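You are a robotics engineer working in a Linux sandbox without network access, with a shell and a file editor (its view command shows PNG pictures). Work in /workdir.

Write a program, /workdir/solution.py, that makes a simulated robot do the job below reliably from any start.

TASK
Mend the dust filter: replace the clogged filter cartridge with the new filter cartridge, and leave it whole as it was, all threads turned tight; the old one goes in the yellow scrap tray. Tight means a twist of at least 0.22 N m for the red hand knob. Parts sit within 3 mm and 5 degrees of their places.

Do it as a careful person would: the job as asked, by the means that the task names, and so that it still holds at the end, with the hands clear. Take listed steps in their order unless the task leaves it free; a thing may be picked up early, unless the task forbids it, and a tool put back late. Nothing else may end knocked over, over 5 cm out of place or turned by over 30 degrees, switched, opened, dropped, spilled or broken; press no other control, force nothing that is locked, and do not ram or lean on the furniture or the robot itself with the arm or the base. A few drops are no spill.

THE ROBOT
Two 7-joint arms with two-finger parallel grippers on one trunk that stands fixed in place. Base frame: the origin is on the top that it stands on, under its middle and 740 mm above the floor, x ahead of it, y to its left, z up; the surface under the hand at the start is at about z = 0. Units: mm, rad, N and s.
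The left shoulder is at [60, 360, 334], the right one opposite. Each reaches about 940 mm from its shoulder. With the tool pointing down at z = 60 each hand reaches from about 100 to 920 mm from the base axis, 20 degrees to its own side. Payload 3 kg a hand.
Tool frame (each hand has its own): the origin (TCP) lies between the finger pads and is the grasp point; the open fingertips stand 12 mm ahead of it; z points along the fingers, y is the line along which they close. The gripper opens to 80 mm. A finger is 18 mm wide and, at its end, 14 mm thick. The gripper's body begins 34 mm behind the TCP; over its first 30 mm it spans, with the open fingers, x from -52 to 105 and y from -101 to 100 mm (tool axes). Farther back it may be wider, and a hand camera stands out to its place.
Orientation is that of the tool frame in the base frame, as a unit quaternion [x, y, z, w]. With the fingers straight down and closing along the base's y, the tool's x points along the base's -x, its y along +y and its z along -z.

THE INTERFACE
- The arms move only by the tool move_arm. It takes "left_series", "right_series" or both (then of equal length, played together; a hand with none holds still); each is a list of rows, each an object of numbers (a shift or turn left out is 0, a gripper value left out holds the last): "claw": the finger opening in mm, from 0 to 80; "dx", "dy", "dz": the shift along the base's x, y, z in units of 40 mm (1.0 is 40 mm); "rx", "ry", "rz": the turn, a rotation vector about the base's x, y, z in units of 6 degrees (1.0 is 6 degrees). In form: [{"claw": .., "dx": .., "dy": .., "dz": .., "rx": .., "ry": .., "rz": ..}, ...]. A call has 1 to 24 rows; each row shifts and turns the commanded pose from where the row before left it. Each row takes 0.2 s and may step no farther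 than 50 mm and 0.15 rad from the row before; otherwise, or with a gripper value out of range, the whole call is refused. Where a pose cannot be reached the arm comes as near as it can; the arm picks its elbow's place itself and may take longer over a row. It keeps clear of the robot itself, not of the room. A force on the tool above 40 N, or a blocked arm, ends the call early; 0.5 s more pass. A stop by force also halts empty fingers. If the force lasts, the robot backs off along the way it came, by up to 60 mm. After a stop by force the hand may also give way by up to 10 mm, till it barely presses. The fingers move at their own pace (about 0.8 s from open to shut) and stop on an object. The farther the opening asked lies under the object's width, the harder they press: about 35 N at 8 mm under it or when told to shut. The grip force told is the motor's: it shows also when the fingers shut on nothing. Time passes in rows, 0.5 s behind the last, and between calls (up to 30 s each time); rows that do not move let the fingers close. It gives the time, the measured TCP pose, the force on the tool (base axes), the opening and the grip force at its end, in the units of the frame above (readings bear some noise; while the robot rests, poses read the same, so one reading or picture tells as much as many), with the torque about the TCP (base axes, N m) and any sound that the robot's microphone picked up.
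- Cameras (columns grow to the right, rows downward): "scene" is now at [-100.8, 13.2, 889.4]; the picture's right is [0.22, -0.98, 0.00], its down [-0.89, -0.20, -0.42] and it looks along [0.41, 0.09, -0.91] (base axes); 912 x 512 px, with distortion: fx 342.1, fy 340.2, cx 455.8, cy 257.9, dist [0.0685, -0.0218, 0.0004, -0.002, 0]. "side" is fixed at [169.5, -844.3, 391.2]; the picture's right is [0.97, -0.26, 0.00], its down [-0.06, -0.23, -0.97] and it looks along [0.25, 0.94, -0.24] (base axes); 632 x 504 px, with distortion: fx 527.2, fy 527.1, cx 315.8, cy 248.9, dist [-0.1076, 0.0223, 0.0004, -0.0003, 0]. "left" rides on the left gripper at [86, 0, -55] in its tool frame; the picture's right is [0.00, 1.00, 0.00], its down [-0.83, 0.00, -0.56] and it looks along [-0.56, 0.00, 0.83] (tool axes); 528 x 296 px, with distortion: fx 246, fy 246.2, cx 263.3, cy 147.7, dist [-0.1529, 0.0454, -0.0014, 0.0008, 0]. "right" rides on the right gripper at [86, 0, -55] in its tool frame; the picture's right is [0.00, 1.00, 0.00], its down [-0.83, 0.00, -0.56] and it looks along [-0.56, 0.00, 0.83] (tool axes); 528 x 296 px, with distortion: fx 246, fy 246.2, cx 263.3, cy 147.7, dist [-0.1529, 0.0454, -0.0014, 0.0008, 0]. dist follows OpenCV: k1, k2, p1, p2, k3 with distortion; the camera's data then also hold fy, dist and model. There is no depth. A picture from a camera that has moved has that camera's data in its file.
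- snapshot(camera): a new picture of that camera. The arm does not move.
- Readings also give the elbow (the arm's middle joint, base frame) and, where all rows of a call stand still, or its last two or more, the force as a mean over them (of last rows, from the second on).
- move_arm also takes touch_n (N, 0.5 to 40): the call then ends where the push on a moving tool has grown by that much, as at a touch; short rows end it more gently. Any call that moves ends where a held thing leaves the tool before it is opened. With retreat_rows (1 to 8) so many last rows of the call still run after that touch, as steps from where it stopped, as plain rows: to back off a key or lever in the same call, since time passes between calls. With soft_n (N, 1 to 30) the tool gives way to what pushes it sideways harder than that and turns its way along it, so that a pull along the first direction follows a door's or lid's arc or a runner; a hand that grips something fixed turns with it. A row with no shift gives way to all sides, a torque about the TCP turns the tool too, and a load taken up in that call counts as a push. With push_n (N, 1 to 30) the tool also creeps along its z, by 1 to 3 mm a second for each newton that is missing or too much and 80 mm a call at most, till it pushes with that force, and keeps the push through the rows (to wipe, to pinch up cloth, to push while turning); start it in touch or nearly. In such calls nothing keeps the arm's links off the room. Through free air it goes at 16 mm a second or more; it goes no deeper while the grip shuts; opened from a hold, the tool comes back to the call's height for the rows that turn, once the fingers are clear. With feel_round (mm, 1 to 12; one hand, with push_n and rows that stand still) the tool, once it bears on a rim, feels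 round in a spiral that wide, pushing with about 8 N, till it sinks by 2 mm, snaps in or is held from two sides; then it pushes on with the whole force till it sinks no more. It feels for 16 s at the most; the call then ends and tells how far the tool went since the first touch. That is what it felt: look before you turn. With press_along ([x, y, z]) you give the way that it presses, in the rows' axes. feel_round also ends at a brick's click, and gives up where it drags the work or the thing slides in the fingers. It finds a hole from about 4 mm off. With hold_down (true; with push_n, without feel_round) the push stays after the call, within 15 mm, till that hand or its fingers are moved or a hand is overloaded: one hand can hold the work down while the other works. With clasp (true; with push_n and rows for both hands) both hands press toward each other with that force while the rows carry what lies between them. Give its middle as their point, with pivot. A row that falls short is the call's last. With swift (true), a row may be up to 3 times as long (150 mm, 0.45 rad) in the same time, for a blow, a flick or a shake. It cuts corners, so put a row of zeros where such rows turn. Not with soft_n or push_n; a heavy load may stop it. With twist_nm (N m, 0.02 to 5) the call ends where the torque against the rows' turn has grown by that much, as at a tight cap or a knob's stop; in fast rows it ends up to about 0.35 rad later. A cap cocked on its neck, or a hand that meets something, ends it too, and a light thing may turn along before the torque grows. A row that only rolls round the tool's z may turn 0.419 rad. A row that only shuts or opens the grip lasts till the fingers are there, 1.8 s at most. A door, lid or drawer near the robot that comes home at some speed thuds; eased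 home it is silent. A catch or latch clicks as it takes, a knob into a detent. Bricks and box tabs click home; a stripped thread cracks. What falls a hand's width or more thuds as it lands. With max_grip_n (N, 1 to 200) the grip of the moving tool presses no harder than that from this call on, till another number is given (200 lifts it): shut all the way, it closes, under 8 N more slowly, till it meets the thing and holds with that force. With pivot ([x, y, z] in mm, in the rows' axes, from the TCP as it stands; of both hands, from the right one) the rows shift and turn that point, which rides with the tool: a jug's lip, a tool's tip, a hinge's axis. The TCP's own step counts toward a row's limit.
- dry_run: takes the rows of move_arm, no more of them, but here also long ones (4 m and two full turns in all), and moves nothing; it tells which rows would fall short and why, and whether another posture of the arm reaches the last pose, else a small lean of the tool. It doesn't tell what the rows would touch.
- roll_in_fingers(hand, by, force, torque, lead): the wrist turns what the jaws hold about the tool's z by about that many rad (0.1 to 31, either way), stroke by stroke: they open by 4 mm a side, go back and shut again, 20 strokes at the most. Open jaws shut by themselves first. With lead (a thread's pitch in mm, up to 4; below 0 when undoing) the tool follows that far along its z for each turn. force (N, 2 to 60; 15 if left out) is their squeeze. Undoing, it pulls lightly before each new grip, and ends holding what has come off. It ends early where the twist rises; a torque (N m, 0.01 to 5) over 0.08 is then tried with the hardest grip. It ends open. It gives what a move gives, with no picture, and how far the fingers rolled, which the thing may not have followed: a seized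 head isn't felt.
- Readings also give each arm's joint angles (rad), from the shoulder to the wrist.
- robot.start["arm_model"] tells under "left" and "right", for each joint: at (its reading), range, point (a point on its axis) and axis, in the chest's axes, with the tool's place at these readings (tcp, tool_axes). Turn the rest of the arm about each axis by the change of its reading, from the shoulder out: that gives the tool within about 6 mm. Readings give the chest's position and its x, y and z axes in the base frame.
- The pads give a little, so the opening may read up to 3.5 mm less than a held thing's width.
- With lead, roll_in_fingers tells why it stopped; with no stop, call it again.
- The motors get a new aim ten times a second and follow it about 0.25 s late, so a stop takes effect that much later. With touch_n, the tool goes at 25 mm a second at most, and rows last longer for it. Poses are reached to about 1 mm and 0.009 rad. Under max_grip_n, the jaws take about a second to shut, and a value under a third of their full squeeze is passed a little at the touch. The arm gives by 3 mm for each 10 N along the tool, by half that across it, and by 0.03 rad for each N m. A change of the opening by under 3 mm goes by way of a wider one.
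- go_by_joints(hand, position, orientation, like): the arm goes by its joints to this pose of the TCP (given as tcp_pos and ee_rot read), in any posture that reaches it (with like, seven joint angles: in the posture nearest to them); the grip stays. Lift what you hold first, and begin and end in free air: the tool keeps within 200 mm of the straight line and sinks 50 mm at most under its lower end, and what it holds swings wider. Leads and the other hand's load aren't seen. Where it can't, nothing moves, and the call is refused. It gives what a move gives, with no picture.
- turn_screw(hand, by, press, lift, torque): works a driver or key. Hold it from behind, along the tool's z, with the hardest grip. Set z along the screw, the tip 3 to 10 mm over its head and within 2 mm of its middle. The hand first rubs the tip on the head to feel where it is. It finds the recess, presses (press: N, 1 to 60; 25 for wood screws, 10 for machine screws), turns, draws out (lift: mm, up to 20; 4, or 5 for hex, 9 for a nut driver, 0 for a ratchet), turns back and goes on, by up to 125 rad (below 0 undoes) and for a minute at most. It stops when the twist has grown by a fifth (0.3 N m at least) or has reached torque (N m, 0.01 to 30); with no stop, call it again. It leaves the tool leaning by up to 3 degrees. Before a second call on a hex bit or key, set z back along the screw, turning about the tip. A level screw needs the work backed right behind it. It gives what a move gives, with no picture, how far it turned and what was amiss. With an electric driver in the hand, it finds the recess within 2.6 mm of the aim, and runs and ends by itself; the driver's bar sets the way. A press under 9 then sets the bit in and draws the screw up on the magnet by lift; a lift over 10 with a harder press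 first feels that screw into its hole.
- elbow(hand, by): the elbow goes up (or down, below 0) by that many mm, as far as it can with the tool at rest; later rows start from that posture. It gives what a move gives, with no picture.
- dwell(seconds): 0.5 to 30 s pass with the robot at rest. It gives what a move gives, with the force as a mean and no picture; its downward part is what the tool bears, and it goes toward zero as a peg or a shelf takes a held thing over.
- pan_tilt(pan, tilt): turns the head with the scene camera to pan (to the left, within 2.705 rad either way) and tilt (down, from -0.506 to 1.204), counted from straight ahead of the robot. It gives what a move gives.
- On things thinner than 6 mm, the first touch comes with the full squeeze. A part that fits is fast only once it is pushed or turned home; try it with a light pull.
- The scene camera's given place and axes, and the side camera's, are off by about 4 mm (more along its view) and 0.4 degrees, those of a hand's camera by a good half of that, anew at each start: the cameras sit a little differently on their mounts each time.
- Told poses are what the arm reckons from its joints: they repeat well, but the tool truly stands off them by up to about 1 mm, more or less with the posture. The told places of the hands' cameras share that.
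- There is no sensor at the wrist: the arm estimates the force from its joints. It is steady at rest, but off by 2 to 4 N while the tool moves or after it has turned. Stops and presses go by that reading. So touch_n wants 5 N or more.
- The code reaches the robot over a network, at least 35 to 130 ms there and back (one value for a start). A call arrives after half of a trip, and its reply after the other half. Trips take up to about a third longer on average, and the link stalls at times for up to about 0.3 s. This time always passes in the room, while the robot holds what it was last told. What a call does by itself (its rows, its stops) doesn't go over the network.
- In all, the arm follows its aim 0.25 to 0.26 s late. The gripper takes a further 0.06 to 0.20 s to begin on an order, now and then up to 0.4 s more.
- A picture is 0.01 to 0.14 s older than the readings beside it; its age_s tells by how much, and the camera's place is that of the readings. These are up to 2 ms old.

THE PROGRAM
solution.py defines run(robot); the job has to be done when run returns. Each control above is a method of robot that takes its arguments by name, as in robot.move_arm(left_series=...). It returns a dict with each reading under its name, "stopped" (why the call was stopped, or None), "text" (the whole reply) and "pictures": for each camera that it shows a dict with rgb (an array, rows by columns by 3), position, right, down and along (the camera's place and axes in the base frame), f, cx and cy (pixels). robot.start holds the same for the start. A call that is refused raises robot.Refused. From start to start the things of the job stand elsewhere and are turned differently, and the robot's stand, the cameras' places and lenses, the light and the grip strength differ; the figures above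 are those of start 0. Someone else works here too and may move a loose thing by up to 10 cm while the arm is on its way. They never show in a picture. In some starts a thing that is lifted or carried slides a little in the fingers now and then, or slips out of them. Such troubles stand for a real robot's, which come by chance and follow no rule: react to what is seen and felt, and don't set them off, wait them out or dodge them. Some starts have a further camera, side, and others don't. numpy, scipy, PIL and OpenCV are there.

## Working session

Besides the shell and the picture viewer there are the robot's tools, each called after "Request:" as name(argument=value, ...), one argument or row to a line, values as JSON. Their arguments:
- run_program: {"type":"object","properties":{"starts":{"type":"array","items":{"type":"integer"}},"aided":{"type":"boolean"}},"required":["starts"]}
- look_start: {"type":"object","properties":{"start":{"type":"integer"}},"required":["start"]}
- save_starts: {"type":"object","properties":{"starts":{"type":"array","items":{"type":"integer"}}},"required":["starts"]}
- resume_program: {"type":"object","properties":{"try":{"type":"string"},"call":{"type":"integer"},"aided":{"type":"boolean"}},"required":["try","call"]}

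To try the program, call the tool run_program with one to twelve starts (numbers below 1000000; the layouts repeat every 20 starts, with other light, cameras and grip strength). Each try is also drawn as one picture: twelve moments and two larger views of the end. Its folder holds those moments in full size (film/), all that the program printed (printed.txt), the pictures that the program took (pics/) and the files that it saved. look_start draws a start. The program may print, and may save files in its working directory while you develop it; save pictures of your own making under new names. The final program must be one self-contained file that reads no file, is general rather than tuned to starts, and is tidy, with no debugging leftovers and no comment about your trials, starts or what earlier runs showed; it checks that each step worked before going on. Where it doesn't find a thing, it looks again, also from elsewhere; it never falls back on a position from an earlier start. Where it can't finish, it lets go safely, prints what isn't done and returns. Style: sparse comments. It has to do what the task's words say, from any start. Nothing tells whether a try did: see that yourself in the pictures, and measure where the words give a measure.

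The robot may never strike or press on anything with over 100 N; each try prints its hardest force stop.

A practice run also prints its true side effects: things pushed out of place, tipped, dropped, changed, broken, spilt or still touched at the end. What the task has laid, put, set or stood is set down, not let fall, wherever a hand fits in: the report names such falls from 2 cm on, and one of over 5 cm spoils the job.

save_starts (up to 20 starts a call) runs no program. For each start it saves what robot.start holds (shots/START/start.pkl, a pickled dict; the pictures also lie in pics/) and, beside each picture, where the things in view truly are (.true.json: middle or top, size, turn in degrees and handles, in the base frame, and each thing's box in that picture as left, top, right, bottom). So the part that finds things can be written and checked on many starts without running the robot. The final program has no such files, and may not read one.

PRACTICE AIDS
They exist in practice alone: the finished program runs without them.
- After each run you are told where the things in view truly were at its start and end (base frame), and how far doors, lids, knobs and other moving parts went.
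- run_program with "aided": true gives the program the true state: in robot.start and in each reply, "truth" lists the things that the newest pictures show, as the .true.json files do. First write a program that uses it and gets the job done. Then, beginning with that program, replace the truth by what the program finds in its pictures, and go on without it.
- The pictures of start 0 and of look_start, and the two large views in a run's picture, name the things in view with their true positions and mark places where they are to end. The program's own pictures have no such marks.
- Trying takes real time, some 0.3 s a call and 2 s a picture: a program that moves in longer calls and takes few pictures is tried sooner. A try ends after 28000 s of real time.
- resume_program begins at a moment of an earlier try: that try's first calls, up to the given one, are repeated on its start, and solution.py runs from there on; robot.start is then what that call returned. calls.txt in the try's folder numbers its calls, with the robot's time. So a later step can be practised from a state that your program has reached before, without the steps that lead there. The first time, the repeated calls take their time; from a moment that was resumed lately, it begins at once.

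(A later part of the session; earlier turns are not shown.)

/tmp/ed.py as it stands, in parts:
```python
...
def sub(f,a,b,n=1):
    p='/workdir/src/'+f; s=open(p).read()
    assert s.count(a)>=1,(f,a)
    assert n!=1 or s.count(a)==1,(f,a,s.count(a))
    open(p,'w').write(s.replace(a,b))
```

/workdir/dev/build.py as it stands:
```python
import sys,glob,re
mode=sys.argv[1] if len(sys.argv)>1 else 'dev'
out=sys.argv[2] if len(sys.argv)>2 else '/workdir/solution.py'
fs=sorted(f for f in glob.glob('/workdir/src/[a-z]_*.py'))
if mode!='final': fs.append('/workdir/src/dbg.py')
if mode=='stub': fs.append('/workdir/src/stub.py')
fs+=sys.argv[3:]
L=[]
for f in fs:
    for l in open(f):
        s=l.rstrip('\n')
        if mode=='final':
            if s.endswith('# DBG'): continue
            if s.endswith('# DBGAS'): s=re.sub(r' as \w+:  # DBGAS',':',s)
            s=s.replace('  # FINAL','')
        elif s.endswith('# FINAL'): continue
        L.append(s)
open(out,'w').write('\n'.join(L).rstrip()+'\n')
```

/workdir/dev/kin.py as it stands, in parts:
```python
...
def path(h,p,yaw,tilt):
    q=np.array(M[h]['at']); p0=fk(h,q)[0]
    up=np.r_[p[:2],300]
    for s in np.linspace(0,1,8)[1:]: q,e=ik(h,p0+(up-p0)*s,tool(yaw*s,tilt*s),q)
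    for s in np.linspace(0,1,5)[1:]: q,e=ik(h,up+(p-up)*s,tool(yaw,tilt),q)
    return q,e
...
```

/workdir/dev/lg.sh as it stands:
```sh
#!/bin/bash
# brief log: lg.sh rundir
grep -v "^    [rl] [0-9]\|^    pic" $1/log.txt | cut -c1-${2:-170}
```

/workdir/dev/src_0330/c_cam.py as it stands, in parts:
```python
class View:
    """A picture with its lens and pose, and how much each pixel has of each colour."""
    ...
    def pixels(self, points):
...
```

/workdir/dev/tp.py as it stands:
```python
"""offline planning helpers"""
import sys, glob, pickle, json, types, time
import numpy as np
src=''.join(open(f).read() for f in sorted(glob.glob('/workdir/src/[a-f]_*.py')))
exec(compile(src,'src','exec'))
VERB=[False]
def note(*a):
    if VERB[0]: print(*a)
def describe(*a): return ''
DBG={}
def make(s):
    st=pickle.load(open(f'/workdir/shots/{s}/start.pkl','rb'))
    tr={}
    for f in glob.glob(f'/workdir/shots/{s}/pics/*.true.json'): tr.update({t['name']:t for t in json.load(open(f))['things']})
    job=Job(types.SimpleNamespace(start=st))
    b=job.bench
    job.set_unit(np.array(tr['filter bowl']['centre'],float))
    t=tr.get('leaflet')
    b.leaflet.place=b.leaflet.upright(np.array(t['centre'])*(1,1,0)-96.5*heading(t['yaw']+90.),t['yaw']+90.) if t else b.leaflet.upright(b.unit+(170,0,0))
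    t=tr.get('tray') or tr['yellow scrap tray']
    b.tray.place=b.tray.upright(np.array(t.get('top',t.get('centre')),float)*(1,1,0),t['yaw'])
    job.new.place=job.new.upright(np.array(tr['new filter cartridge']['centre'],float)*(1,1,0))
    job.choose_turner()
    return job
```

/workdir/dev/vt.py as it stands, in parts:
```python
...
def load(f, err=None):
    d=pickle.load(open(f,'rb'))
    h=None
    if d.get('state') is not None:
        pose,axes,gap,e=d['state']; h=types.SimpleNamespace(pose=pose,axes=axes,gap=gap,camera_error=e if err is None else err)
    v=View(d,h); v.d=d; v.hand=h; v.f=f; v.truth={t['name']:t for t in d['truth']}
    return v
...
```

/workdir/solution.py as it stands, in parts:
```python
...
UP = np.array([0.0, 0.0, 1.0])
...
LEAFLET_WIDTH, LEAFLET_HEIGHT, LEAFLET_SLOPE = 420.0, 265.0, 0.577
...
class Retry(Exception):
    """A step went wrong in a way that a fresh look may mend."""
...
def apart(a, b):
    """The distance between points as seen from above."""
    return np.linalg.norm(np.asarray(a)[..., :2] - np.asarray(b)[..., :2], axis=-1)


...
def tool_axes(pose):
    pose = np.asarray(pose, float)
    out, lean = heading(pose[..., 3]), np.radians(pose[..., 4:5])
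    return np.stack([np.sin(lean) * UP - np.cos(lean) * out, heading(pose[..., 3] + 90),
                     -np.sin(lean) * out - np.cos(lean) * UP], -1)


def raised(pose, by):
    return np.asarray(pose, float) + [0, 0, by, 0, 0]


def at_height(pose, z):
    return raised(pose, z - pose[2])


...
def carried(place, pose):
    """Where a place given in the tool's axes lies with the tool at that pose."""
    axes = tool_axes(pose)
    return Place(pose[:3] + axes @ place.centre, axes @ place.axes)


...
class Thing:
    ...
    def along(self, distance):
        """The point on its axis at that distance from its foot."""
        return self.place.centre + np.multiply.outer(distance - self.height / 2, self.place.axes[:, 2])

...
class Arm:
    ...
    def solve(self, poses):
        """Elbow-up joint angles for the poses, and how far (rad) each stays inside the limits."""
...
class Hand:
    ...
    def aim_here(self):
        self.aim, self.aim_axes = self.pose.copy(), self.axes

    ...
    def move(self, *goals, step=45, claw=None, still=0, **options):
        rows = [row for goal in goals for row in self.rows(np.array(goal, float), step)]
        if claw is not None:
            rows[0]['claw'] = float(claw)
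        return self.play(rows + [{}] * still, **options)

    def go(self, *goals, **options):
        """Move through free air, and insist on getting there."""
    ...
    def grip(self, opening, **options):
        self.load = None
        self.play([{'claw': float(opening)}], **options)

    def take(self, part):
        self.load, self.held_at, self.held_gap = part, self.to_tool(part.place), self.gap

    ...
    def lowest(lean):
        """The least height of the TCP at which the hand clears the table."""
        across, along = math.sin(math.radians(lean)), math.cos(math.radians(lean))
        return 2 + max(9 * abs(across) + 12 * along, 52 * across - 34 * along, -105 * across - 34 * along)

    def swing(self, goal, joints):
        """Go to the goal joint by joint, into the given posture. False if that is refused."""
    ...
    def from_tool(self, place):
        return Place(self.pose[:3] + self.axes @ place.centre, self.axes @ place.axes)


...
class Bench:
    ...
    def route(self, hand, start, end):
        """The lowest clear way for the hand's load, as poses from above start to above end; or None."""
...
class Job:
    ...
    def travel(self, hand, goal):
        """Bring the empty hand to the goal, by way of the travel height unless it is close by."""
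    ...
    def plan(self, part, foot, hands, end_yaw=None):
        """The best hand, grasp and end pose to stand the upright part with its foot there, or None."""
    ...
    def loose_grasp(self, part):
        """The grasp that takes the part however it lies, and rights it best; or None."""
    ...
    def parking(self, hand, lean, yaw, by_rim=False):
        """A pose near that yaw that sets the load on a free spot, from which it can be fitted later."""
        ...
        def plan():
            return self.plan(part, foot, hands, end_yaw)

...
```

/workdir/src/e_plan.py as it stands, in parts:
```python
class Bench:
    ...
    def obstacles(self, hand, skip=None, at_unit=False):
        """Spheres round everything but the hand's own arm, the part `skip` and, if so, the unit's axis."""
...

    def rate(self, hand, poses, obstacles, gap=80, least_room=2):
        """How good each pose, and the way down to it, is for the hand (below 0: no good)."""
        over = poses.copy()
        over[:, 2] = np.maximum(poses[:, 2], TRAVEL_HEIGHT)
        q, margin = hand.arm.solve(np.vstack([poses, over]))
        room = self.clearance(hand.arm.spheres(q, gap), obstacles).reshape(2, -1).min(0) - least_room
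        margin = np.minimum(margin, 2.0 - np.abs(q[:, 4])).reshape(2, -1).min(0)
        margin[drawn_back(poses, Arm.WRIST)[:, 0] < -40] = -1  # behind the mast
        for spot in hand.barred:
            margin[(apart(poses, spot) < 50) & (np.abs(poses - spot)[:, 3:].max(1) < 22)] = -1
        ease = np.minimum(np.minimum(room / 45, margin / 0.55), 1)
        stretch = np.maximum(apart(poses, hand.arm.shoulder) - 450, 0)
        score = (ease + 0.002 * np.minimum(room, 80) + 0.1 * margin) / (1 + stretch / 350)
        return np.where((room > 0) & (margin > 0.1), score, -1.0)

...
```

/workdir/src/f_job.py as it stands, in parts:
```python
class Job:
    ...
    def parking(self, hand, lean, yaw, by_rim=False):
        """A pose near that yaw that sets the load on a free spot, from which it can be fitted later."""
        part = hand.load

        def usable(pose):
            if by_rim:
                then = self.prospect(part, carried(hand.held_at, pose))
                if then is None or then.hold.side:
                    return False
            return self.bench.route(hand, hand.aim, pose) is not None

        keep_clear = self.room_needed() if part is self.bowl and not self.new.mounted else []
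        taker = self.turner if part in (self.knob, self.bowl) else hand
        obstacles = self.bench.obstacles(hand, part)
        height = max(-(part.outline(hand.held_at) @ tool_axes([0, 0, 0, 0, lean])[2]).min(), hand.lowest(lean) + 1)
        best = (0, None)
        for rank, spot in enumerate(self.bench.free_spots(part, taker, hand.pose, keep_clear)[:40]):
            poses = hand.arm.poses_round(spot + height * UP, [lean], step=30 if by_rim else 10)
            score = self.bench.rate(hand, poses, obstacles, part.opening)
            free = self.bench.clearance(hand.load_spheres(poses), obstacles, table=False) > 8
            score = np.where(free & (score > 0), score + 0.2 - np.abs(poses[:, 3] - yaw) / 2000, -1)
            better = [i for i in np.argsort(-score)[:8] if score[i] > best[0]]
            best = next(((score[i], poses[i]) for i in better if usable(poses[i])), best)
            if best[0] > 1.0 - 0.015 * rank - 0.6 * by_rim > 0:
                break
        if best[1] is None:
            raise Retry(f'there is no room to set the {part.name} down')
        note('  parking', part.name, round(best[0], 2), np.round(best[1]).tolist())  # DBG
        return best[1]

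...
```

```bash
cd /workdir && cat > /tmp/e4.py <<'EOF'
import sys,re; sys.path.insert(0,'dev')
from ed import sub
sub('e_plan.py', "def rate(self, hand, poses, obstacles, gap=80, least_room=2):", "def rate(self, hand, poses, obstacles, gap=80, least_room=2, wrist_turn=2.0):")
sub('e_plan.py', """        margin = np.minimum(margin, 2.0 - np.abs(q[:, 4])).reshape(2, -1).min(0)
""", """        margin = np.minimum(margin, wrist_turn - np.abs(q[:, 4])).reshape(2, -1).min(0)
        margin[np.ptp(q[:, 4].reshape(2, -1), axis=0) > 1.5] = -1  # the wrist would flip on the way down
""")
sub('f_job.py', """                obstacles = self.bench.obstacles(hand, part)
                score = np.minimum(*(self.bench.rate(hand, poses + np.r_[share * stroke, 0, 0], obstacles, 0, 0)
                                     for share in (0, 1))) / (1 + np.abs(poses[:, 4]) / 40)
""", """                score = self.bench.rate(hand, np.vstack([poses, poses + np.r_[stroke, 0, 0]]),
                                        self.bench.obstacles(hand, part), gap=0, least_room=0, wrist_turn=3)
                score = score.reshape(2, -1).min(0) / (1 + np.abs(poses[:, 4]) / 40)
""")
EOF
python3 /tmp/e4.py; export OMP_NUM_THREADS=1 OPENBLAS_NUM_THREADS=1; timeout 500 python3 dev/p10.py 1 16 bowl,new > /tmp/p10a.txt 2>&1 & timeout 500 python3 dev/p10.py 2 24 knob > /tmp/p10b.txt 2>&1; wait; cat /tmp/p10a.txt /tmp/p10b.txt
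```

```text
9 new rel [324 584] abs [651 596] slant 90 dir 0 leaf -42 ok 5 [('l', -122, 70), ('l', -83, 70), ('l', -84, 70)]
2 bowl rel [374 349] abs [601 311] slant 90 dir 90 leaf -125 ok 2 [('l', 156, 62), ('l', -146, 70)]
5 bowl rel [374 266] abs [701 178] slant 90 dir 90 leaf -109 ok 4 [('l', -177, 70), ('l', -158, 62), ('l', -14, -16)]
0 new rel [385 305] abs [712 317] slant 90 dir -90 leaf -39 ok 3 [('l', 158, 70), ('l', 158, 62), ('l', -3, -16)]
2 bowl rel [374 263] abs [601 225] slant 90 dir -90 leaf -125 ok 2 [('l', -157, 70), ('l', -158, 62)]
2 bowl rel [374 519] abs [601 481] slant 90 dir 90 leaf -125 ok 2 [('l', -149, 70), ('l', -151, 70)]
14 new rel [-12 584] abs [265 496] slant 90 dir 0 leaf -26 ok 4 [('l', -56, 70), ('l', -77, 70), ('l', -63, 70)]
10 new rel [108 584] abs [335 546] slant 90 dir 0 leaf -44 ok 3 [('l', -72, 70), ('l', -75, 62), ('l', -60, 62)]
5 bowl rel [374 448] abs [701 360] slant 90 dir 90 leaf -109 ok 2 [('l', -161, 70), ('l', -161, 62)]
15 bowl rel [ 374 -501] abs [ 701 -489] slant 90 dir 90 leaf 21 ok 2 [('r', -173, 70), ('r', -155, 62)]
9 new rel [-20 584] abs [307 596] slant 90 dir 0 leaf -42 ok 3 [('l', -62, 70), ('l', -65, 62), ('l', -50, 70)]
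11 bowl rel [ 374 -406] abs [ 701 -444] slant 90 dir -90 leaf 49 ok 3 [('r', -169, 62), ('r', -154, 70), ('r', -157, 62)]
10 new rel [ 385 -357] abs [ 612 -395] slant 90 dir -90 leaf -44 ok 3 [('r', -165, 70), ('r', -147, 70), ('r', -150, 62)]
15 new rel [ 385 -479] abs [ 712 -467] slant 90 dir -90 leaf 21 ok 3 [('r', -171, 70), ('r', -153, 70), ('r', -153, 62)]
4 new rel [ 86 584] abs [363 596] slant 90 dir 180 leaf 104 ok 3 [('l', -86, 70), ('l', -71, 70), ('l', -74, 62)]
17 new rel [385 357] abs [712 369] slant 90 dir 90 leaf 1 ok 3 [('l', 162, 70), ('l', 162, 62), ('l', -17, -16)]
16 knob rel [ 391 -468] abs [ 718 -456] slant 44 dir -67 leaf -76 ok 1 [('r', -170, 70)]
6 knob rel [-122  593] abs [155 555] slant 90 dir 68 leaf -22 NO DRAG 0 []
11 knob rel [ 397 -403] abs [ 724 -441] slant 44 dir -158 leaf 49 ok 1 [('r', -168, 70)]
14 knob rel [397 504] abs [674 416] slant 44 dir 152 leaf -26 NO DRAG 0 []
17 knob rel [393 419] abs [720 431] slant 180 dir 67 leaf 1 ok 1 [('l', 168, 62)]
17 knob rel [ 391 -451] abs [ 718 -439] slant 180 dir -27 leaf 1 ok 1 [('r', -168, 62)]
9 knob rel [393 373] abs [720 385] slant 0 dir 0 leaf -42 ok 1 [('l', -159, 62)]
11 knob rel [400 387] abs [727 349] slant 90 dir -174 leaf 49 ok 1 [('l', 161, 70)]
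4 knob rel [265 592] abs [542 604] slant 44 dir -139 leaf 104 ok 1 [('l', -117, 70)]
8 knob rel [ 392 -330] abs [ 719 -218] slant 44 dir 122 leaf 55 ok 1 [('r', 174, 70)]
5 knob rel [394 426] abs [721 338] slant 0 dir 0 leaf -109 ok 1 [('l', 160, 62)]
6 knob rel [393 280] abs [670 242] slant 180 dir -9 leaf -22 NO DRAG 0 []
15 knob rel [ 391 -369] abs [ 718 -357] slant 44 dir 62 leaf 21 ok 1 [('r', 162, 70)]
15 knob rel [399 355] abs [726 367] slant 90 dir 7 leaf 21 ok 1 [('l', 162, 70)]
7 knob rel [393 470] abs [720 382] slant 0 dir 0 leaf 20 ok 1 [('l', -160, 62)]
16 knob rel [393 501] abs [720 513] slant 180 dir -138 leaf -76 NO DRAG 0 []
10 knob rel [ 397 -523] abs [ 624 -561] slant 44 dir -160 leaf -44 ok 1 [('r', -163, 70)]
15 knob rel [-144  595] abs [183 607] slant 44 dir -78 leaf 21 NO DRAG 0 []
0 knob rel [ 391 -447] abs [ 718 -435] slant 44 dir -62 leaf -39 ok 1 [('r', -168, 70)]
16 knob rel [  9 590] abs [336 602] slant 0 dir 0 leaf -76 ok 1 [('l', -66, 62)]
4 knob rel [ 392 -562] abs [ 669 -550] slant 0 dir 0 leaf 104 ok 1 [('r', -161, 62)]
17 knob rel [392 440] abs [719 452] slant 0 dir 0 leaf 1 ok 1 [('l', 169, 62)]
9 knob rel [394 285] abs [721 297] slant 180 dir 75 leaf -42 ok 1 [('l', 156, 62)]
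13 knob rel [392 433] abs [719 345] slant 0 dir 0 leaf 10 NO DRAG 0 []
```

```bash
cd /workdir && cat dev/which.py dev/inj_drop.py | cut -c1-200; python3 - <<'EOF'
import pickle
for s in range(20):
    st=pickle.load(open(f'/workdir/shots/{s}/start.pkl','rb')); print(s,st['right_tcp_pos'],end='; ')
EOF
```

```text
WHICH=('knob','bowl','new cartridge')
DBG['dropped'] = set()
def inject(job, hand, way):
    part = hand.load
    if part.name in DBG['dropped'] or part.name not in WHICH: return
    DBG['dropped'].add(part.name)
    rng = np.random.default_rng(int(abs(job.robot.start['right_tcp_pos'][0] * 10 + job.robot.start['left_tcp_pos'][1] * 1000 + job.hands[0].camera_error[0] * 1e5)) + len(part.name))
    if part is job.knob:
        hand.go(hand.aim + np.r_[rng.uniform(12, 45) * heading(rng.uniform(0, 360)), 0, 0])
    else:
        k = int(len(way) * rng.uniform(0.6, 0.95))
        hand.go(*way[1:k + 1])
        hand.move(hand.aim + (0, 0, 0, 0, -rng.uniform(35, 50)))
    note('INJECT drop', part.name, np.round(hand.pose))
    hand.play([{'claw': 80.0}, {}, {}, {}])
    hand.play([{'claw': 0.0}])
    hand.gap = 0.0
    raise Retry(f'the {part.name} slipped out of the fingers (injected)')
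0 [634.6, -198.2, 434.3]; 1 [445.1, -307.4, 415.8]; 2 [567.6, -305.4, 373.9]; 3 [481.3, -395.1, 362.9]; 4 [570.1, -289.6, 442.1]; 5 [468.9, -372.9, 356.9]; 6 [565.5, -265.3, 379.3]; 7 [481.4, -354.2, 381.6]; 8 [484.7, 18.5, 419.6]; 9 [547.3, -265.3, 397.0]; 10 [455.5, -166.0, 416.8]; 11 [531.2, -264.7, 356.9]; 12 [561.1, -373.2, 388.7]; 13 [576.5, -384.5, 435.2]; 14 [492.9, -361.7, 385.7]; 15 [514.4, -242.5, 348.4]; 16 [567.8, -205.0, 384.6]; 17 [551.8, -258.2, 425.8]; 18 [532.8, -265.7, 386.1]; 19 [500.0, -253.2, 357.2]; 
```

```bash
cd /workdir && cat > dev/inj3.py <<'EOF'
DBG['dropped'] = set()
WHO = {635: 'bowl', 445: 'new cartridge', 568: 'knob', 481: 'knob', 570: 'bowl', 469: 'new cartridge', 566: 'bowl', 547: 'new cartridge', 531: 'bowl', 561: 'knob', 576: 'knob', 493: 'bowl', 514: 'new cartridge', 552: 'knob', 533: 'bowl', 500: 'new cartridge'}
def inject(job, hand, way):
    part, b = hand.load, job.bench
    if DBG['dropped'] or part.name != WHO.get(round(job.robot.start['right_tcp_pos'][0]), 'bowl'): return
    DBG['dropped'].add(part.name)
    u = b.unit
    y = max(b.leaflet.place.centre[1] - 370, u[1] - 540)
    lean = 0 if part is job.knob else hand.aim[4] - 90
    hand.go(at_height(hand.aim, 380))
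    goal = np.array([u[0] + 270, y, 380, 80 if lean else 0, lean], float)
    hand.swing(goal, hand.arm.solve(goal)[0][0])
    goal[3] = 90 if lean else 0
    hand.move(goal, at_height(goal, (hand.lowest(lean) + 6) if lean else 50), step=25)
    centre = hand.from_tool(hand.held_at).centre
    hand.grip(80); hand.go(at_height(hand.aim, 300))
    z = max(part.radius - 3, 34)
    push = np.array([centre[0] - part.radius - 50, centre[1], z, -165, 62])
    job.travel(hand, raised(push, 100)); hand.grip(0); hand.move(push)
    hand.move(np.r_[u[0] + 440 - 2 * part.radius, push[1:]], touch_n=8)
    note('INJECT push', part.name, np.round(hand.pose), u)
    hand.aim_here(); hand.move(hand.aim - (30, 0, 0, 0, 0))
    raise Retry(f'the {part.name} slipped out of the fingers (injected)')
EOF
python3 dev/build.py dev solution.py dev/inj3.py && python3 -c "import solution"; rm -f log.txt; cat > /tmp/t2.py <<'EOF'
import sys; sys.path.insert(0,'/workdir/dev')
from tp import *
for s in (0,1,4,7,10):
    job=make(s); b=job.bench; b.leaflet_width=LEAFLET_WIDTH
    for part in (job.knob,job.bowl,job.old,job.new):
        if part is job.old: hand,a,e=job.plan(part,b.tray.along(4),job.hands)
        elif part is job.new: hand,a,e=job.plan(part,b.unit+40*UP,job.hands)
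        else: g=job.loose_grasp(part); hand,a=g.hand,g.pose
        hand.pose,hand.axes,hand.aim=a,tool_axes(a),a; hand.take(part)
        if part in (job.knob,job.bowl): e=job.parking(hand,part.lean,a[3])
        t=time.time(); w=b.route(hand,a,e)
        print(s,part.name,int(apart(a,e)),np.round(w[:,2]).astype(int).tolist(),'%.1f'%(time.time()-t))
        part.place=carried(hand.held_at,e); part.mounted=part is job.new; hand.load=None
EOF
python3 /tmp/t2.py
```

```text
0 knob 140 [203, 203, 203, 203, 203, 203, 184, 165, 146, 127, 108, 89, 51] 0.1
0 bowl 216 [295, 295, 295, 295, 257, 162, 143, 143, 143] 0.0
0 clogged cartridge 256 [251, 251, 251, 251, 140, 140, 140, 140, 140, 140, 122] 0.0
0 new cartridge 313 [99, 99, 99, 99, 99, 118, 137, 175, 175, 232, 251, 251, 251] 0.1
1 knob 243 [203, 203, 203, 203, 166, 109, 91, 91, 72, 53] 0.0
1 bowl 161 [295, 295, 295, 295, 295, 295, 295, 257, 238, 162, 143, 143, 143, 143] 0.1
1 clogged cartridge 280 [251, 251, 251, 251, 196, 196, 196, 158, 140, 140, 140, 122] 0.0
1 new cartridge 121 [137, 175, 251, 251, 251, 251] 0.0
4 knob 268 [203, 203, 203, 184, 165, 146, 127, 89, 89, 70, 70] 0.0
4 bowl 134 [295, 295, 295, 295, 295, 295, 295, 295, 295, 257, 238, 219, 162, 143, 143] 0.1
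4 clogged cartridge 207 [251, 251, 251, 251, 214, 196, 158, 158, 122] 0.0
4 new cartridge 217 [99, 118, 156, 194, 194, 251, 251, 251, 251] 0.0
7 knob 161 [203, 203, 203, 184, 166, 128, 109] 0.0
7 bowl 141 [295, 295, 295, 295, 295, 295, 295, 295, 257, 238, 200, 162, 143, 143] 0.1
7 clogged cartridge 262 [251, 251, 251, 251, 196, 196, 177, 140, 140, 140, 122] 0.0
7 new cartridge 375 [99, 99, 99, 118, 118, 137, 137, 156, 156, 156, 156, 213, 251, 251, 251] 0.1
10 knob 189 [203, 203, 203, 203, 203, 203, 203, 203] 0.0
10 bowl 141 [295, 295, 295, 295, 295, 295, 238, 219, 219] 0.0
10 clogged cartridge 305 [251, 251, 251, 140, 140, 140, 140, 140, 140, 140, 140, 122] 0.0
10 new cartridge 143 [175, 194, 213, 251, 251, 251, 251] 0.0
```

Request:
run_program(
  starts=[0,1,2],
  aided=true,
)

```text
start 0: the program ran to its end; ended at 289 s after 147 calls; force stops 0; side effects: none; picture: runs/030_start0/film.png
truly, at the start (base frame, mm): new filter cartridge middle [254.0, -293.0, 38.0], turned -88.0 degrees; filter bowl middle [327.0, 12.0, 94.0], turned -90.0 degrees; red hand knob middle [327.0, 11.0, 160.0], turned -90.0 degrees; clogged filter cartridge middle [327.0, 12.0, 78.0], turned -90.0 degrees; tray top [316.0, 268.0, 4.0], turned -107.0 degrees; leaflet middle [608.0, -29.0, 133.0], turned -91.0 degrees
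truly, at the end (base frame, mm): new filter cartridge middle [254.0, -293.0, 38.0], turned -88.0 degrees; filter bowl middle [695.0, -283.0, 39.0], turned -124.0 degrees; red hand knob middle [190.0, 15.0, 12.0], turned 129.0 degrees; clogged filter cartridge middle [327.0, 12.0, 78.0], turned -90.0 degrees; tray top [316.0, 268.0, 4.0], turned -107.0 degrees; yellow scrap tray middle [316.0, 268.0, 18.0], turned -107.0 degrees
Trying again: the bowl slipped out of the fingers (injected).
Stopped: the bowl is not to be seen. Not done: take the bowl off; put the clogged cartridge in the tray; stand the knob and the bowl ready; fit the new cartridge; put the bowl back; screw the knob on and tighten it; clear the hands.

start 1: the program ran to its end; ended at 531 s after 359 calls; force stops 11, the hardest at 42 N; side effects: none; picture: runs/030_start1/film.png
truly, at the start (base frame, mm): new filter cartridge middle [278.0, -199.0, 38.0], turned 142.0 degrees; filter bowl middle [327.0, -88.0, 94.0], turned -90.0 degrees; red hand knob middle [327.0, -89.0, 160.0], turned -90.0 degrees; clogged filter cartridge middle [327.0, -88.0, 78.0], turned -90.0 degrees; tray top [180.0, 151.0, 4.0], turned -62.0 degrees; leaflet middle [600.0, -138.0, 133.0], turned -94.0 degrees
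truly, at the end (base frame, mm): new filter cartridge middle [709.0, -443.0, 28.0], turned -154.0 degrees; filter bowl middle [406.0, 172.0, 54.0], turned -77.0 degrees; red hand knob middle [207.0, -9.0, 12.0], turned -175.0 degrees; clogged filter cartridge middle [179.0, 153.0, 42.0], turned -98.0 degrees; tray top [180.0, 152.0, 4.0], turned -62.0 degrees
Trying again: the new cartridge slipped out of the fingers (injected).
Trying again: the right hand did not get through.
Trying again: row 1 steps farther than a row can; nothing moved.
Trying again: the right hand did not get through.
Trying again: row 1 steps farther than a row can; nothing moved.
Trying again: the right hand did not get through.
Trying again: row 1 steps farther than a row can; nothing moved.
Trying again: the right hand did not get through.
Trying again: the right hand did not get through.
Trying again: the right hand did not get through.
Trying again: the right hand did not get through.
Trying again: row 1 steps farther than a row can; nothing moved.
Stopped: it went wrong too often. Not done: fit the new cartridge; put the bowl back; screw the knob on and tighten it; clear the hands.

start 2: the program ran to its end; ended at 542 s after 325 calls; force stops 0; side effects: none; picture: runs/030_start2/film.png
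truly, at the start (base frame, mm): new filter cartridge middle [199.0, -266.0, 38.0], turned 57.0 degrees; filter bowl middle [227.0, -38.0, 94.0], turned -90.0 degrees; red hand knob middle [227.0, -39.0, 160.0], turned -90.0 degrees; clogged filter cartridge middle [227.0, -38.0, 78.0], turned -90.0 degrees; tray top [282.0, 290.0, 4.0], turned -51.0 degrees; leaflet middle [487.0, -158.0, 133.0], turned -87.0 degrees
truly, at the end (base frame, mm): new filter cartridge middle [227.0, -38.0, 78.0], turned 62.0 degrees; filter bowl middle [227.0, -38.0, 94.0], turned -47.0 degrees; red hand knob middle [226.0, -38.0, 160.0], turned 166.0 degrees; clogged filter cartridge middle [283.0, 291.0, 42.0], turned -74.0 degrees; tray top [282.0, 290.0, 4.0], turned -51.0 degrees; yellow scrap tray middle [282.0, 290.0, 18.0], turned -51.0 degrees; leaflet middle [487.0, -158.0, 133.0], turned -87.0 degrees
Trying again: the knob slipped out of the fingers (injected).
Trying again: the clogged cartridge slipped out of the fingers.
The knob is tight: it bore 0.56 N m.
The filter is mended.
542.1
```

```bash
cd /workdir && grep -A42 "INJECT" runs/030_start1/log.txt | cut -c1-330 | grep -v "pic \|sighted"; echo; dev/lg.sh runs/030_start0 130 | grep -A40 INJECT; echo;  dev/lg.sh runs/030_start2 130 | grep -A8 "INJECT\|stand the"
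```

```text
INJECT push new cartridge [ 676. -475.   35. -165.   62.] [327.68025474 -87.83654769   0.        ]
    r 248.7 [645.6, -474.8, 34.0, -165.1, 61.9] e [-0.7, -0.1, -0.6, -0.2, -0.0] F [2.2, 0.1, -0.6] T -0.02 g 0.0 q [-0.3, 0.6, -0.0, 2.2, 2.4, 0.8, 0.3]   
RETRY the new cartridge slipped out of the fingers (injected) 248.7 23.4
    r 249.9 [645.7, -474.7, 33.9, -165.1, 61.9] e [0.1, 0.1, -0.1, 0.0, 0.0] F [1.3, -1.1, 0.0] T 0.07 g 21.9 q [-0.3, 0.6, -0.0, 2.2, 2.4, 0.8, 0.3] {'max_grip_n': 200}  
    r 253.2 [645.4, -474.8, 300.3, -165.2, 61.8] e [-0.2, 0.0, 0.3, -0.1, -0.1] F [0.6, 0.3, -1.6] T 0.09 g 21.9 q [-0.2, 0.0, 0.0, 2.3, 2.0, 0.5, 0.9]   
    l 254.7 [329.5, 199.6, 399.5, -0.1, 33.9] e [0.0, 0.0, 0.0, 0.0, 0.0] F [0.4, 1.6, -1.0] T 0.24 g 80.1 q [0.4, -0.4, 0.0, 2.3, 0.2, 1.8, 0.4] {'swing': [-0.0, -0.0, 0.0, -0.0, -0.0, 0.0, 0.0]}  
    l 255.7 [330.5, 200.4, 400.5, 0.1, 34.2] e [0.5, 0.4, 0.5, 0.1, 0.2] F [-0.7, -0.7, -0.7] T 0.12 g 80.1 q [0.4, -0.4, 0.0, 2.3, 0.2, 1.8, 0.4]   
    r 258.9 [330.3, -200.5, 400.4, 0.2, 33.8] e [0.0, 0.0, 0.0, 0.0, 0.0] F [4.4, -2.1, -6.5] T -0.27 g 21.9 q [0.4, -0.4, 0.0, 2.3, 0.2, 1.8, 0.4] {'swing': [-0.0, -0.0, 0.0, -0.0, -0.0, 0.0, -0.0]}  
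    r 260.4 [329.9, -199.9, 399.1, 0.1, 34.2] e [-0.1, 0.1, -0.9, 0.1, 0.2] F [4.0, -1.7, -5.4] T -0.3 g 80.1 q [0.4, -0.4, 0.0, 2.3, 0.2, 1.8, 0.4]   
    r 262.5 [329.9, -380.6, 400.0, -0.1, 33.9] e [0.0, 0.0, 0.0, 0.0, 0.0] F [2.6, -1.2, -5.7] T -0.36 g 80.1 q [-0.1, -0.5, 0.0, 2.4, -0.0, 1.9, -0.1] {'swing': [0.0, -0.0, -0.0, -0.0, 0.0, -0.0, 0.0]}  
    r 263.5 [330.0, -380.2, 399.9, 0.0, 33.8] e [0.0, -0.2, -0.1, 0.0, -0.2] F [2.5, -1.5, -6.1] T -0.36 g 80.1 q [-0.1, -0.5, 0.0, 2.4, -0.0, 1.9, -0.0]   
    l 265.1 [329.9, 380.3, 400.3, 0.3, 33.9] e [0.0, 0.0, 0.0, 0.0, 0.0] F [-0.4, -2.7, -0.2] T -0.03 g 80.1 q [-0.1, -0.5, 0.0, 2.4, -0.0, 1.9, -0.0] {'swing': [0.0, -0.0, -0.0, -0.0, 0.0, -0.0, 0.0]}  
    l 266.1 [330.0, 380.1, 399.4, -0.4, 33.9] e [0.0, 0.1, -0.6, -0.4, -0.1] F [0.3, -2.0, -0.6] T -0.01 g 80.1 q [-0.0, -0.5, 0.0, 2.4, -0.0, 1.9, -0.1]   
    l 268.1 [400.5, 279.8, 400.3, 0.0, 10.1] e [0.0, 0.0, 0.0, 0.0, 0.0] F [-1.3, -0.8, -2.1] T 0.05 g 80.1 q [0.2, -0.5, 0.0, 2.4, 0.0, 1.5, 0.2] {'swing': [0.0, 0.0, -0.0, -0.0, -0.0, 0.0, 0.0]}  
    l 269.1 [399.4, 280.3, 400.1, 0.0, 10.0] e [-0.6, 0.3, 0.1, 0.0, -0.0] F [-0.6, -1.3, -2.0] T 0.07 g 80.1 q [0.2, -0.6, 0.0, 2.4, 0.0, 1.5, 0.2]   
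    r 270.6 [400.0, -279.7, 400.3, 0.2, 10.2] e [0.0, 0.0, 0.0, 0.0, 0.0] F [2.5, -3.0, -5.3] T -0.27 g 80.1 q [0.2, -0.5, 0.0, 2.4, 0.0, 1.5, 0.2] {'swing': [-0.0, 0.0, 0.0, -0.0, 0.0, 0.0, -0.0]}  
    r 271.5 [399.8, -279.8, 400.2, -0.3, 9.6] e [-0.2, 0.2, 0.2, -0.3, -0.4] F [2.4, -3.2, -4.7] T -0.32 g 80.1 q [0.2, -0.6, 0.0, 2.4, 0.0, 1.5, 0.2]   
    l 273.8 [329.7, 380.6, 399.7, 0.0, 34.1] e [0.0, 0.0, 0.0, 0.0, 0.0] F [0.9, 0.2, -1.4] T 0.11 g 80.1 q [-0.1, -0.5, 0.0, 2.4, -0.0, 1.9, -0.1] {'swing': [0.0, 0.0, -0.0, -0.0, -0.0, 0.0, -0.0]}  
    l 274.8 [330.4, 379.0, 400.2, -0.1, 34.2] e [0.4, -1.0, 0.2, -0.1, 0.2] F [-1.0, -0.7, -0.3] T -0.03 g 80.1 q [-0.1, -0.5, 0.0, 2.4, -0.0, 1.9, -0.0]   
    r 277.2 [648.1, -508.5, 300.1, -133.2, 50.2] e [0.0, 0.0, 0.0, 0.0, 0.0] F [0.1, 1.2, -1.6] T -0.15 g 80.1 q [-0.4, 0.1, -0.0, 2.1, 1.1, 0.9, 1.2] {'swing': [0.0, 0.0, -0.0, -0.0, 0.0, -0.0, -0.0]}  
    r 279.1 [648.8, -508.2, 103.6, -133.2, 50.3] e [0.7, -0.0, 0.1, 0.1, 0.3] F [-0.4, -0.4, -1.2] T -0.27 g 80.1 q [-0.4, 0.5, 0.0, 2.1, 1.4, 0.8, 0.8]   
    r 280.3 [648.5, -508.0, 103.4, -133.2, 50.0] e [0.4, 0.2, -0.1, 0.1, 0.0] F [-0.7, -1.0, -2.1] T -0.25 g 80.1 q [-0.4, 0.5, 0.0, 2.1, 1.4, 0.8, 0.8]   
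    r 281.4 [648.5, -508.0, 103.4, -133.2, 50.0] e [0.4, 0.2, -0.1, 0.1, 0.0] F [-0.7, -0.6, -1.7] T -0.25 g 80.1 q [-0.4, 0.5, 0.0, 2.1, 1.4, 0.8, 0.8]   
  stance new cartridge [709.1, -442.2, 28.0] slant 90 spin 112 fit 0.84 ERR [0.1, 0.8, 0.0] tilt 90 dspin -21
  askew new cartridge [708.9, -442.6, 30.1] slant 88 spin -164 fit 0.89 ERR [-0.1, 0.4, 2.1] tilt 90 dspin -10
  drag new cartridge 1.89 ('right', array([ 715., -439.,   66., -151.,   70.]), array([-25., -37.,   0.]))
    r 287.9 [648.3, -507.8, 300.5, -133.3, 49.8] e [0.2, 0.4, 0.5, -0.0, -0.2] F [0.0, 0.2, -2.0] T -0.15 g 80.1 q [-0.4, 0.1, -0.0, 2.1, 1.1, 0.9, 1.2]   
    r 289.7 [712.1, -444.8, 302.7, -152.3, 70.2] e [0.0, 0.0, 0.0, 0.0, 0.0] F [-11.9, -5.6, 5.3] T -0.91 g 79.9 q [-0.2, 0.2, 0.0, 2.1, 1.9, 0.7, 0.8] {'swing': [-0.0, -0.0, 0.0, 0.0, 0.0, -0.0, -0.0]}  
    r 290.8 [712.6, -445.9, 304.0, -153.0, 70.7] e [-2.8, -6.6, 168.0, -2.2, 0.7] F [-12.5, -0.3, 8.3] T -0.36 g 79.2 q [-0.2, 0.2, 0.0, 2.1, 2.0, 0.7, 0.8]  stopped in row 3 (right hand): the force on the tool passed its limit at 41 N (the reading 
RETRY the right hand did not get through 290.8 274.8
    l 292.2 [329.6, 199.8, 399.4, -0.1, 33.7] e [0.0, 0.0, 0.0, 0.0, 0.0] F [0.2, 1.3, 0.0] T 0.03 g 80.1 q [0.4, -0.4, 0.0, 2.3, 0.2, 1.8, 0.4] {'swing': [-0.0, -0.0, 0.0, 0.0, -0.0, -0.0, -0.0]}  

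INJECT push bowl [ 676. -342.   37. -165.   62.] [326.55584205  12.29255352   0.        ]
RETRY the bowl slipped out of the fingers (injected) 206.4 26.8
  sighted bowl [323.8, 12.9, 94.0] slant 0 spin 4 fit 0.11 ERR [-371.2, 295.9, 55.0] tilt 90 dspin -15
  sighted bowl [528.5, 84.4, 54.0] slant 0 spin 22 fit 0.14 ERR [-166.5, 367.4, 15.0] tilt 90 dspin 2
  stance bowl [522.6, 74.0, 54.0] slant 0 spin 48 fit 0.03 ERR [-172.4, 357.0, 15.0] tilt 90 dspin 28
  askew bowl [520.6, 75.9, 59.7] slant 5 spin 60 fit 0.04 ERR [-174.4, 358.9, 20.7] tilt 90 dspin -31
  sighted bowl [518.8, -86.7, 54.0] slant 0 spin -21 fit 0.13 ERR [-176.2, 196.3, 15.0] tilt 90 dspin 30
  stance bowl [520.3, -66.9, 54.0] slant 0 spin -49 fit 0.02 ERR [-174.7, 216.1, 15.0] tilt 90 dspin 2
  askew bowl [516.9, -65.3, 64.4] slant 5 spin -42 fit 0.05 ERR [-178.1, 217.7, 25.4] tilt 90 dspin 9
  sighted bowl [7.8, -655.2, 53.0] slant 139 spin -77 fit 0.08 ERR [-687.2, -372.2, 14.0] tilt 90 dspin -25
  sighted bowl [324.8, 11.5, 94.0] slant 0 spin 2 fit 0.08 ERR [-370.2, 294.5, 55.0] tilt 90 dspin -17
  sighted bowl [323.2, 12.5, 94.0] slant 0 spin 26 fit 0.21 ERR [-371.8, 295.5, 55.0] tilt 90 dspin 6
  stance bowl [324.3, 8.6, 102.0] slant 0 spin 23 fit 0.03 ERR [-370.7, 291.6, 63.0] tilt 90 dspin 3
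  askew bowl [323.7, 8.0, 92.8] slant 3 spin 21 fit 0.04 ERR [-371.3, 291.0, 53.8] tilt 90 dspin 1
  sighted bowl [264.1, -257.9, 53.0] slant 139 spin 72 fit 0.08 ERR [-430.9, 25.1, 14.0] tilt 90 dspin -19

INJECT push knob [ 623. -534.   34. -165.   62.] [226.27051959 -38.24615649   0.        ]
RETRY the knob slipped out of the fingers (injected) 168.9 25.2
  sighted knob [202.9, -259.3, 19.0] slant 89 spin -72 fit 0.05 ERR [-281.9, 190.7, 7.0] tilt 0 dspin -4
  sighted knob [487.4, -452.6, 12.0] slant 0 spin 75 fit 0.88 ERR [2.7, -2.6, 0.0] tilt 0 dspin 0
  stance knob [484.7, -450.2, 12.0] slant 0 spin 76 fit 0.92 ERR [-0.1, -0.2, 0.0] tilt 0 dspin 0
  askew knob [484.7, -450.2, 11.7] slant 0 spin 76 fit 0.92 ERR [-0.0, -0.3, -0.3] tilt 0 dspin 0
STEP take the bowl off 203.7
  locate bowl [227.4, -38.5, 94.0] slant 0 spin 1 fit 0.56 ERR [0.4, -0.5, 0.0] tilt 0 dspin 19
  pinpoint bowl [227.0, -38.6, 94.0] slant 0 spin 1 fit 0.56 ERR [-0.0, -0.6, 0.0] tilt 0 dspin 19
--
STEP stand the knob and the bowl ready 311.6
STEP fit the new cartridge 311.6
  plan new cartridge 2.79 ('right', [198.0, -269.0, 64.0, 33.0, 55.0], [226.0, -38.0, 104.0, 43.0, 55.0])
  plan new cartridge 2.79 ('right', [198.0, -269.0, 64.0, 33.0, 55.0], [226.0, -38.0, 104.0, 43.0, 55.0])
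  plan new cartridge 2.79 ('right', [198.0, -269.0, 64.0, 33.0, 55.0], [226.0, -38.0, 104.0, 43.0, 55.0])
  locate new cartridge [199.3, -266.1, 37.5] slant 0 spin -16 fit 0.88 ERR [0.3, -0.1, 0.0] tilt 0 dspin -1
  pinpoint new cartridge [199.3, -266.1, 37.5] slant 0 spin -16 fit 0.88 ERR [0.3, -0.1, 0.0] tilt 0 dspin -1
  load new cartridge [198.4, -266.7, 35.1] slant 0 spin -16 fit 0.84 ERR [-0.6, -0.7, -2.4] tilt 0 dspin -1 [-1.4  0.1  2.3]
  load new cartridge [225.2, -39.8, 222.6] slant 0 spin -7 fit 0.82 ERR [-0.8, -0.8, -2.4] tilt 0 dspin 2 [-0.4 -0.2  3. ]
```

View /workdir/runs/030_start1/film.png

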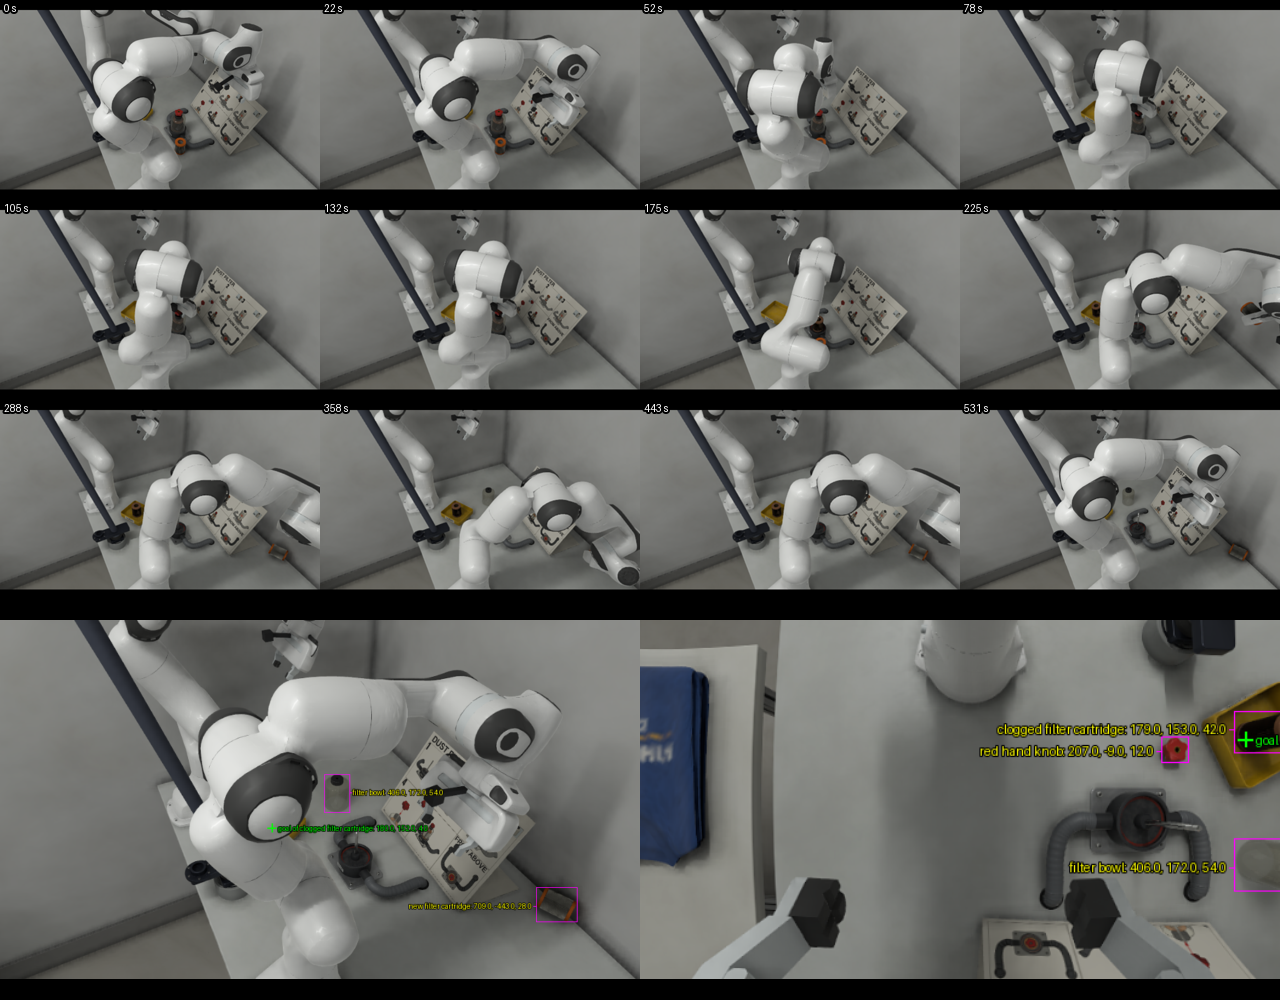

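```bash
cd /workdir && grep "pic .* survey" runs/030_start0/log.txt | tr '\n' ';'; echo; grep "pic .* survey" runs/029_start73/log.txt | tr '\n' ';'; cat dev/ov.py | head -40; python3 - <<'EOF'
import sys; sys.path.insert(0,'/workdir/dev')
from tp import *
from PIL import Image
tiles=[]
for run,c in (('030_start0',(695,-283,39)),('029_start73',(699,-428,40))):
  for f in sorted(glob.glob(f'/workdir/runs/{run}/s*.pkl'))[12:]:
    p=pickle.load(open(f,'rb'))
    if p['tag']!='survey' : continue
    v=View(p); q=v.pixels(np.array(c,float))
    if 0<q[0]<528 and 0<q[1]<296:
        print(run,f[-8:],q.round())
        tiles.append(np.hstack([p['rgb'],np.dstack([v.shades['cream'],v.shades['cream'],v.shades['dark']])*255]).astype(np.uint8))
Image.fromarray(np.vstack(tiles[:5])).save('/tmp/m.png')
EOF
```

```text
    pic 1 right survey;    pic 2 left survey;    pic 13 right survey;    pic 14 left survey;    pic 15 right survey;    pic 16 left survey;    pic 23 right survey;    pic 24 left survey;    pic 25 right survey;    pic 26 left survey;
    pic 1 left survey;    pic 2 right survey;    pic 21 right survey;    pic 22 left survey;    pic 26 right survey;    pic 27 left survey;    pic 37 left survey;    pic 38 right survey;"""ov.py RUN thing:picno:colour ... -> v/a.png with truth outline"""
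from vt import *
r=sys.argv[1]; rows=[]
for a in sys.argv[2:]:
    th,n,col=a.split(':'); th={'knob':knob,'bowl':bowl,'old':old,'new':new,'tray':tray}[th]
    v=load(f'/workdir/runs/{r}/s{int(n):03d}.pkl'); p=tpose(v,th)
    rows.append(np.hstack([overlay(v,[],1.4),overlay(v,[(th,p)] if p else [],1.4,col)]))
cv2.imwrite('/workdir/v/a.png',np.vstack(rows))
030_start0 s023.pkl [261. 219.]
030_start0 s024.pkl [ 39. 212.]
029_start73 s038.pkl [198. 219.]
```

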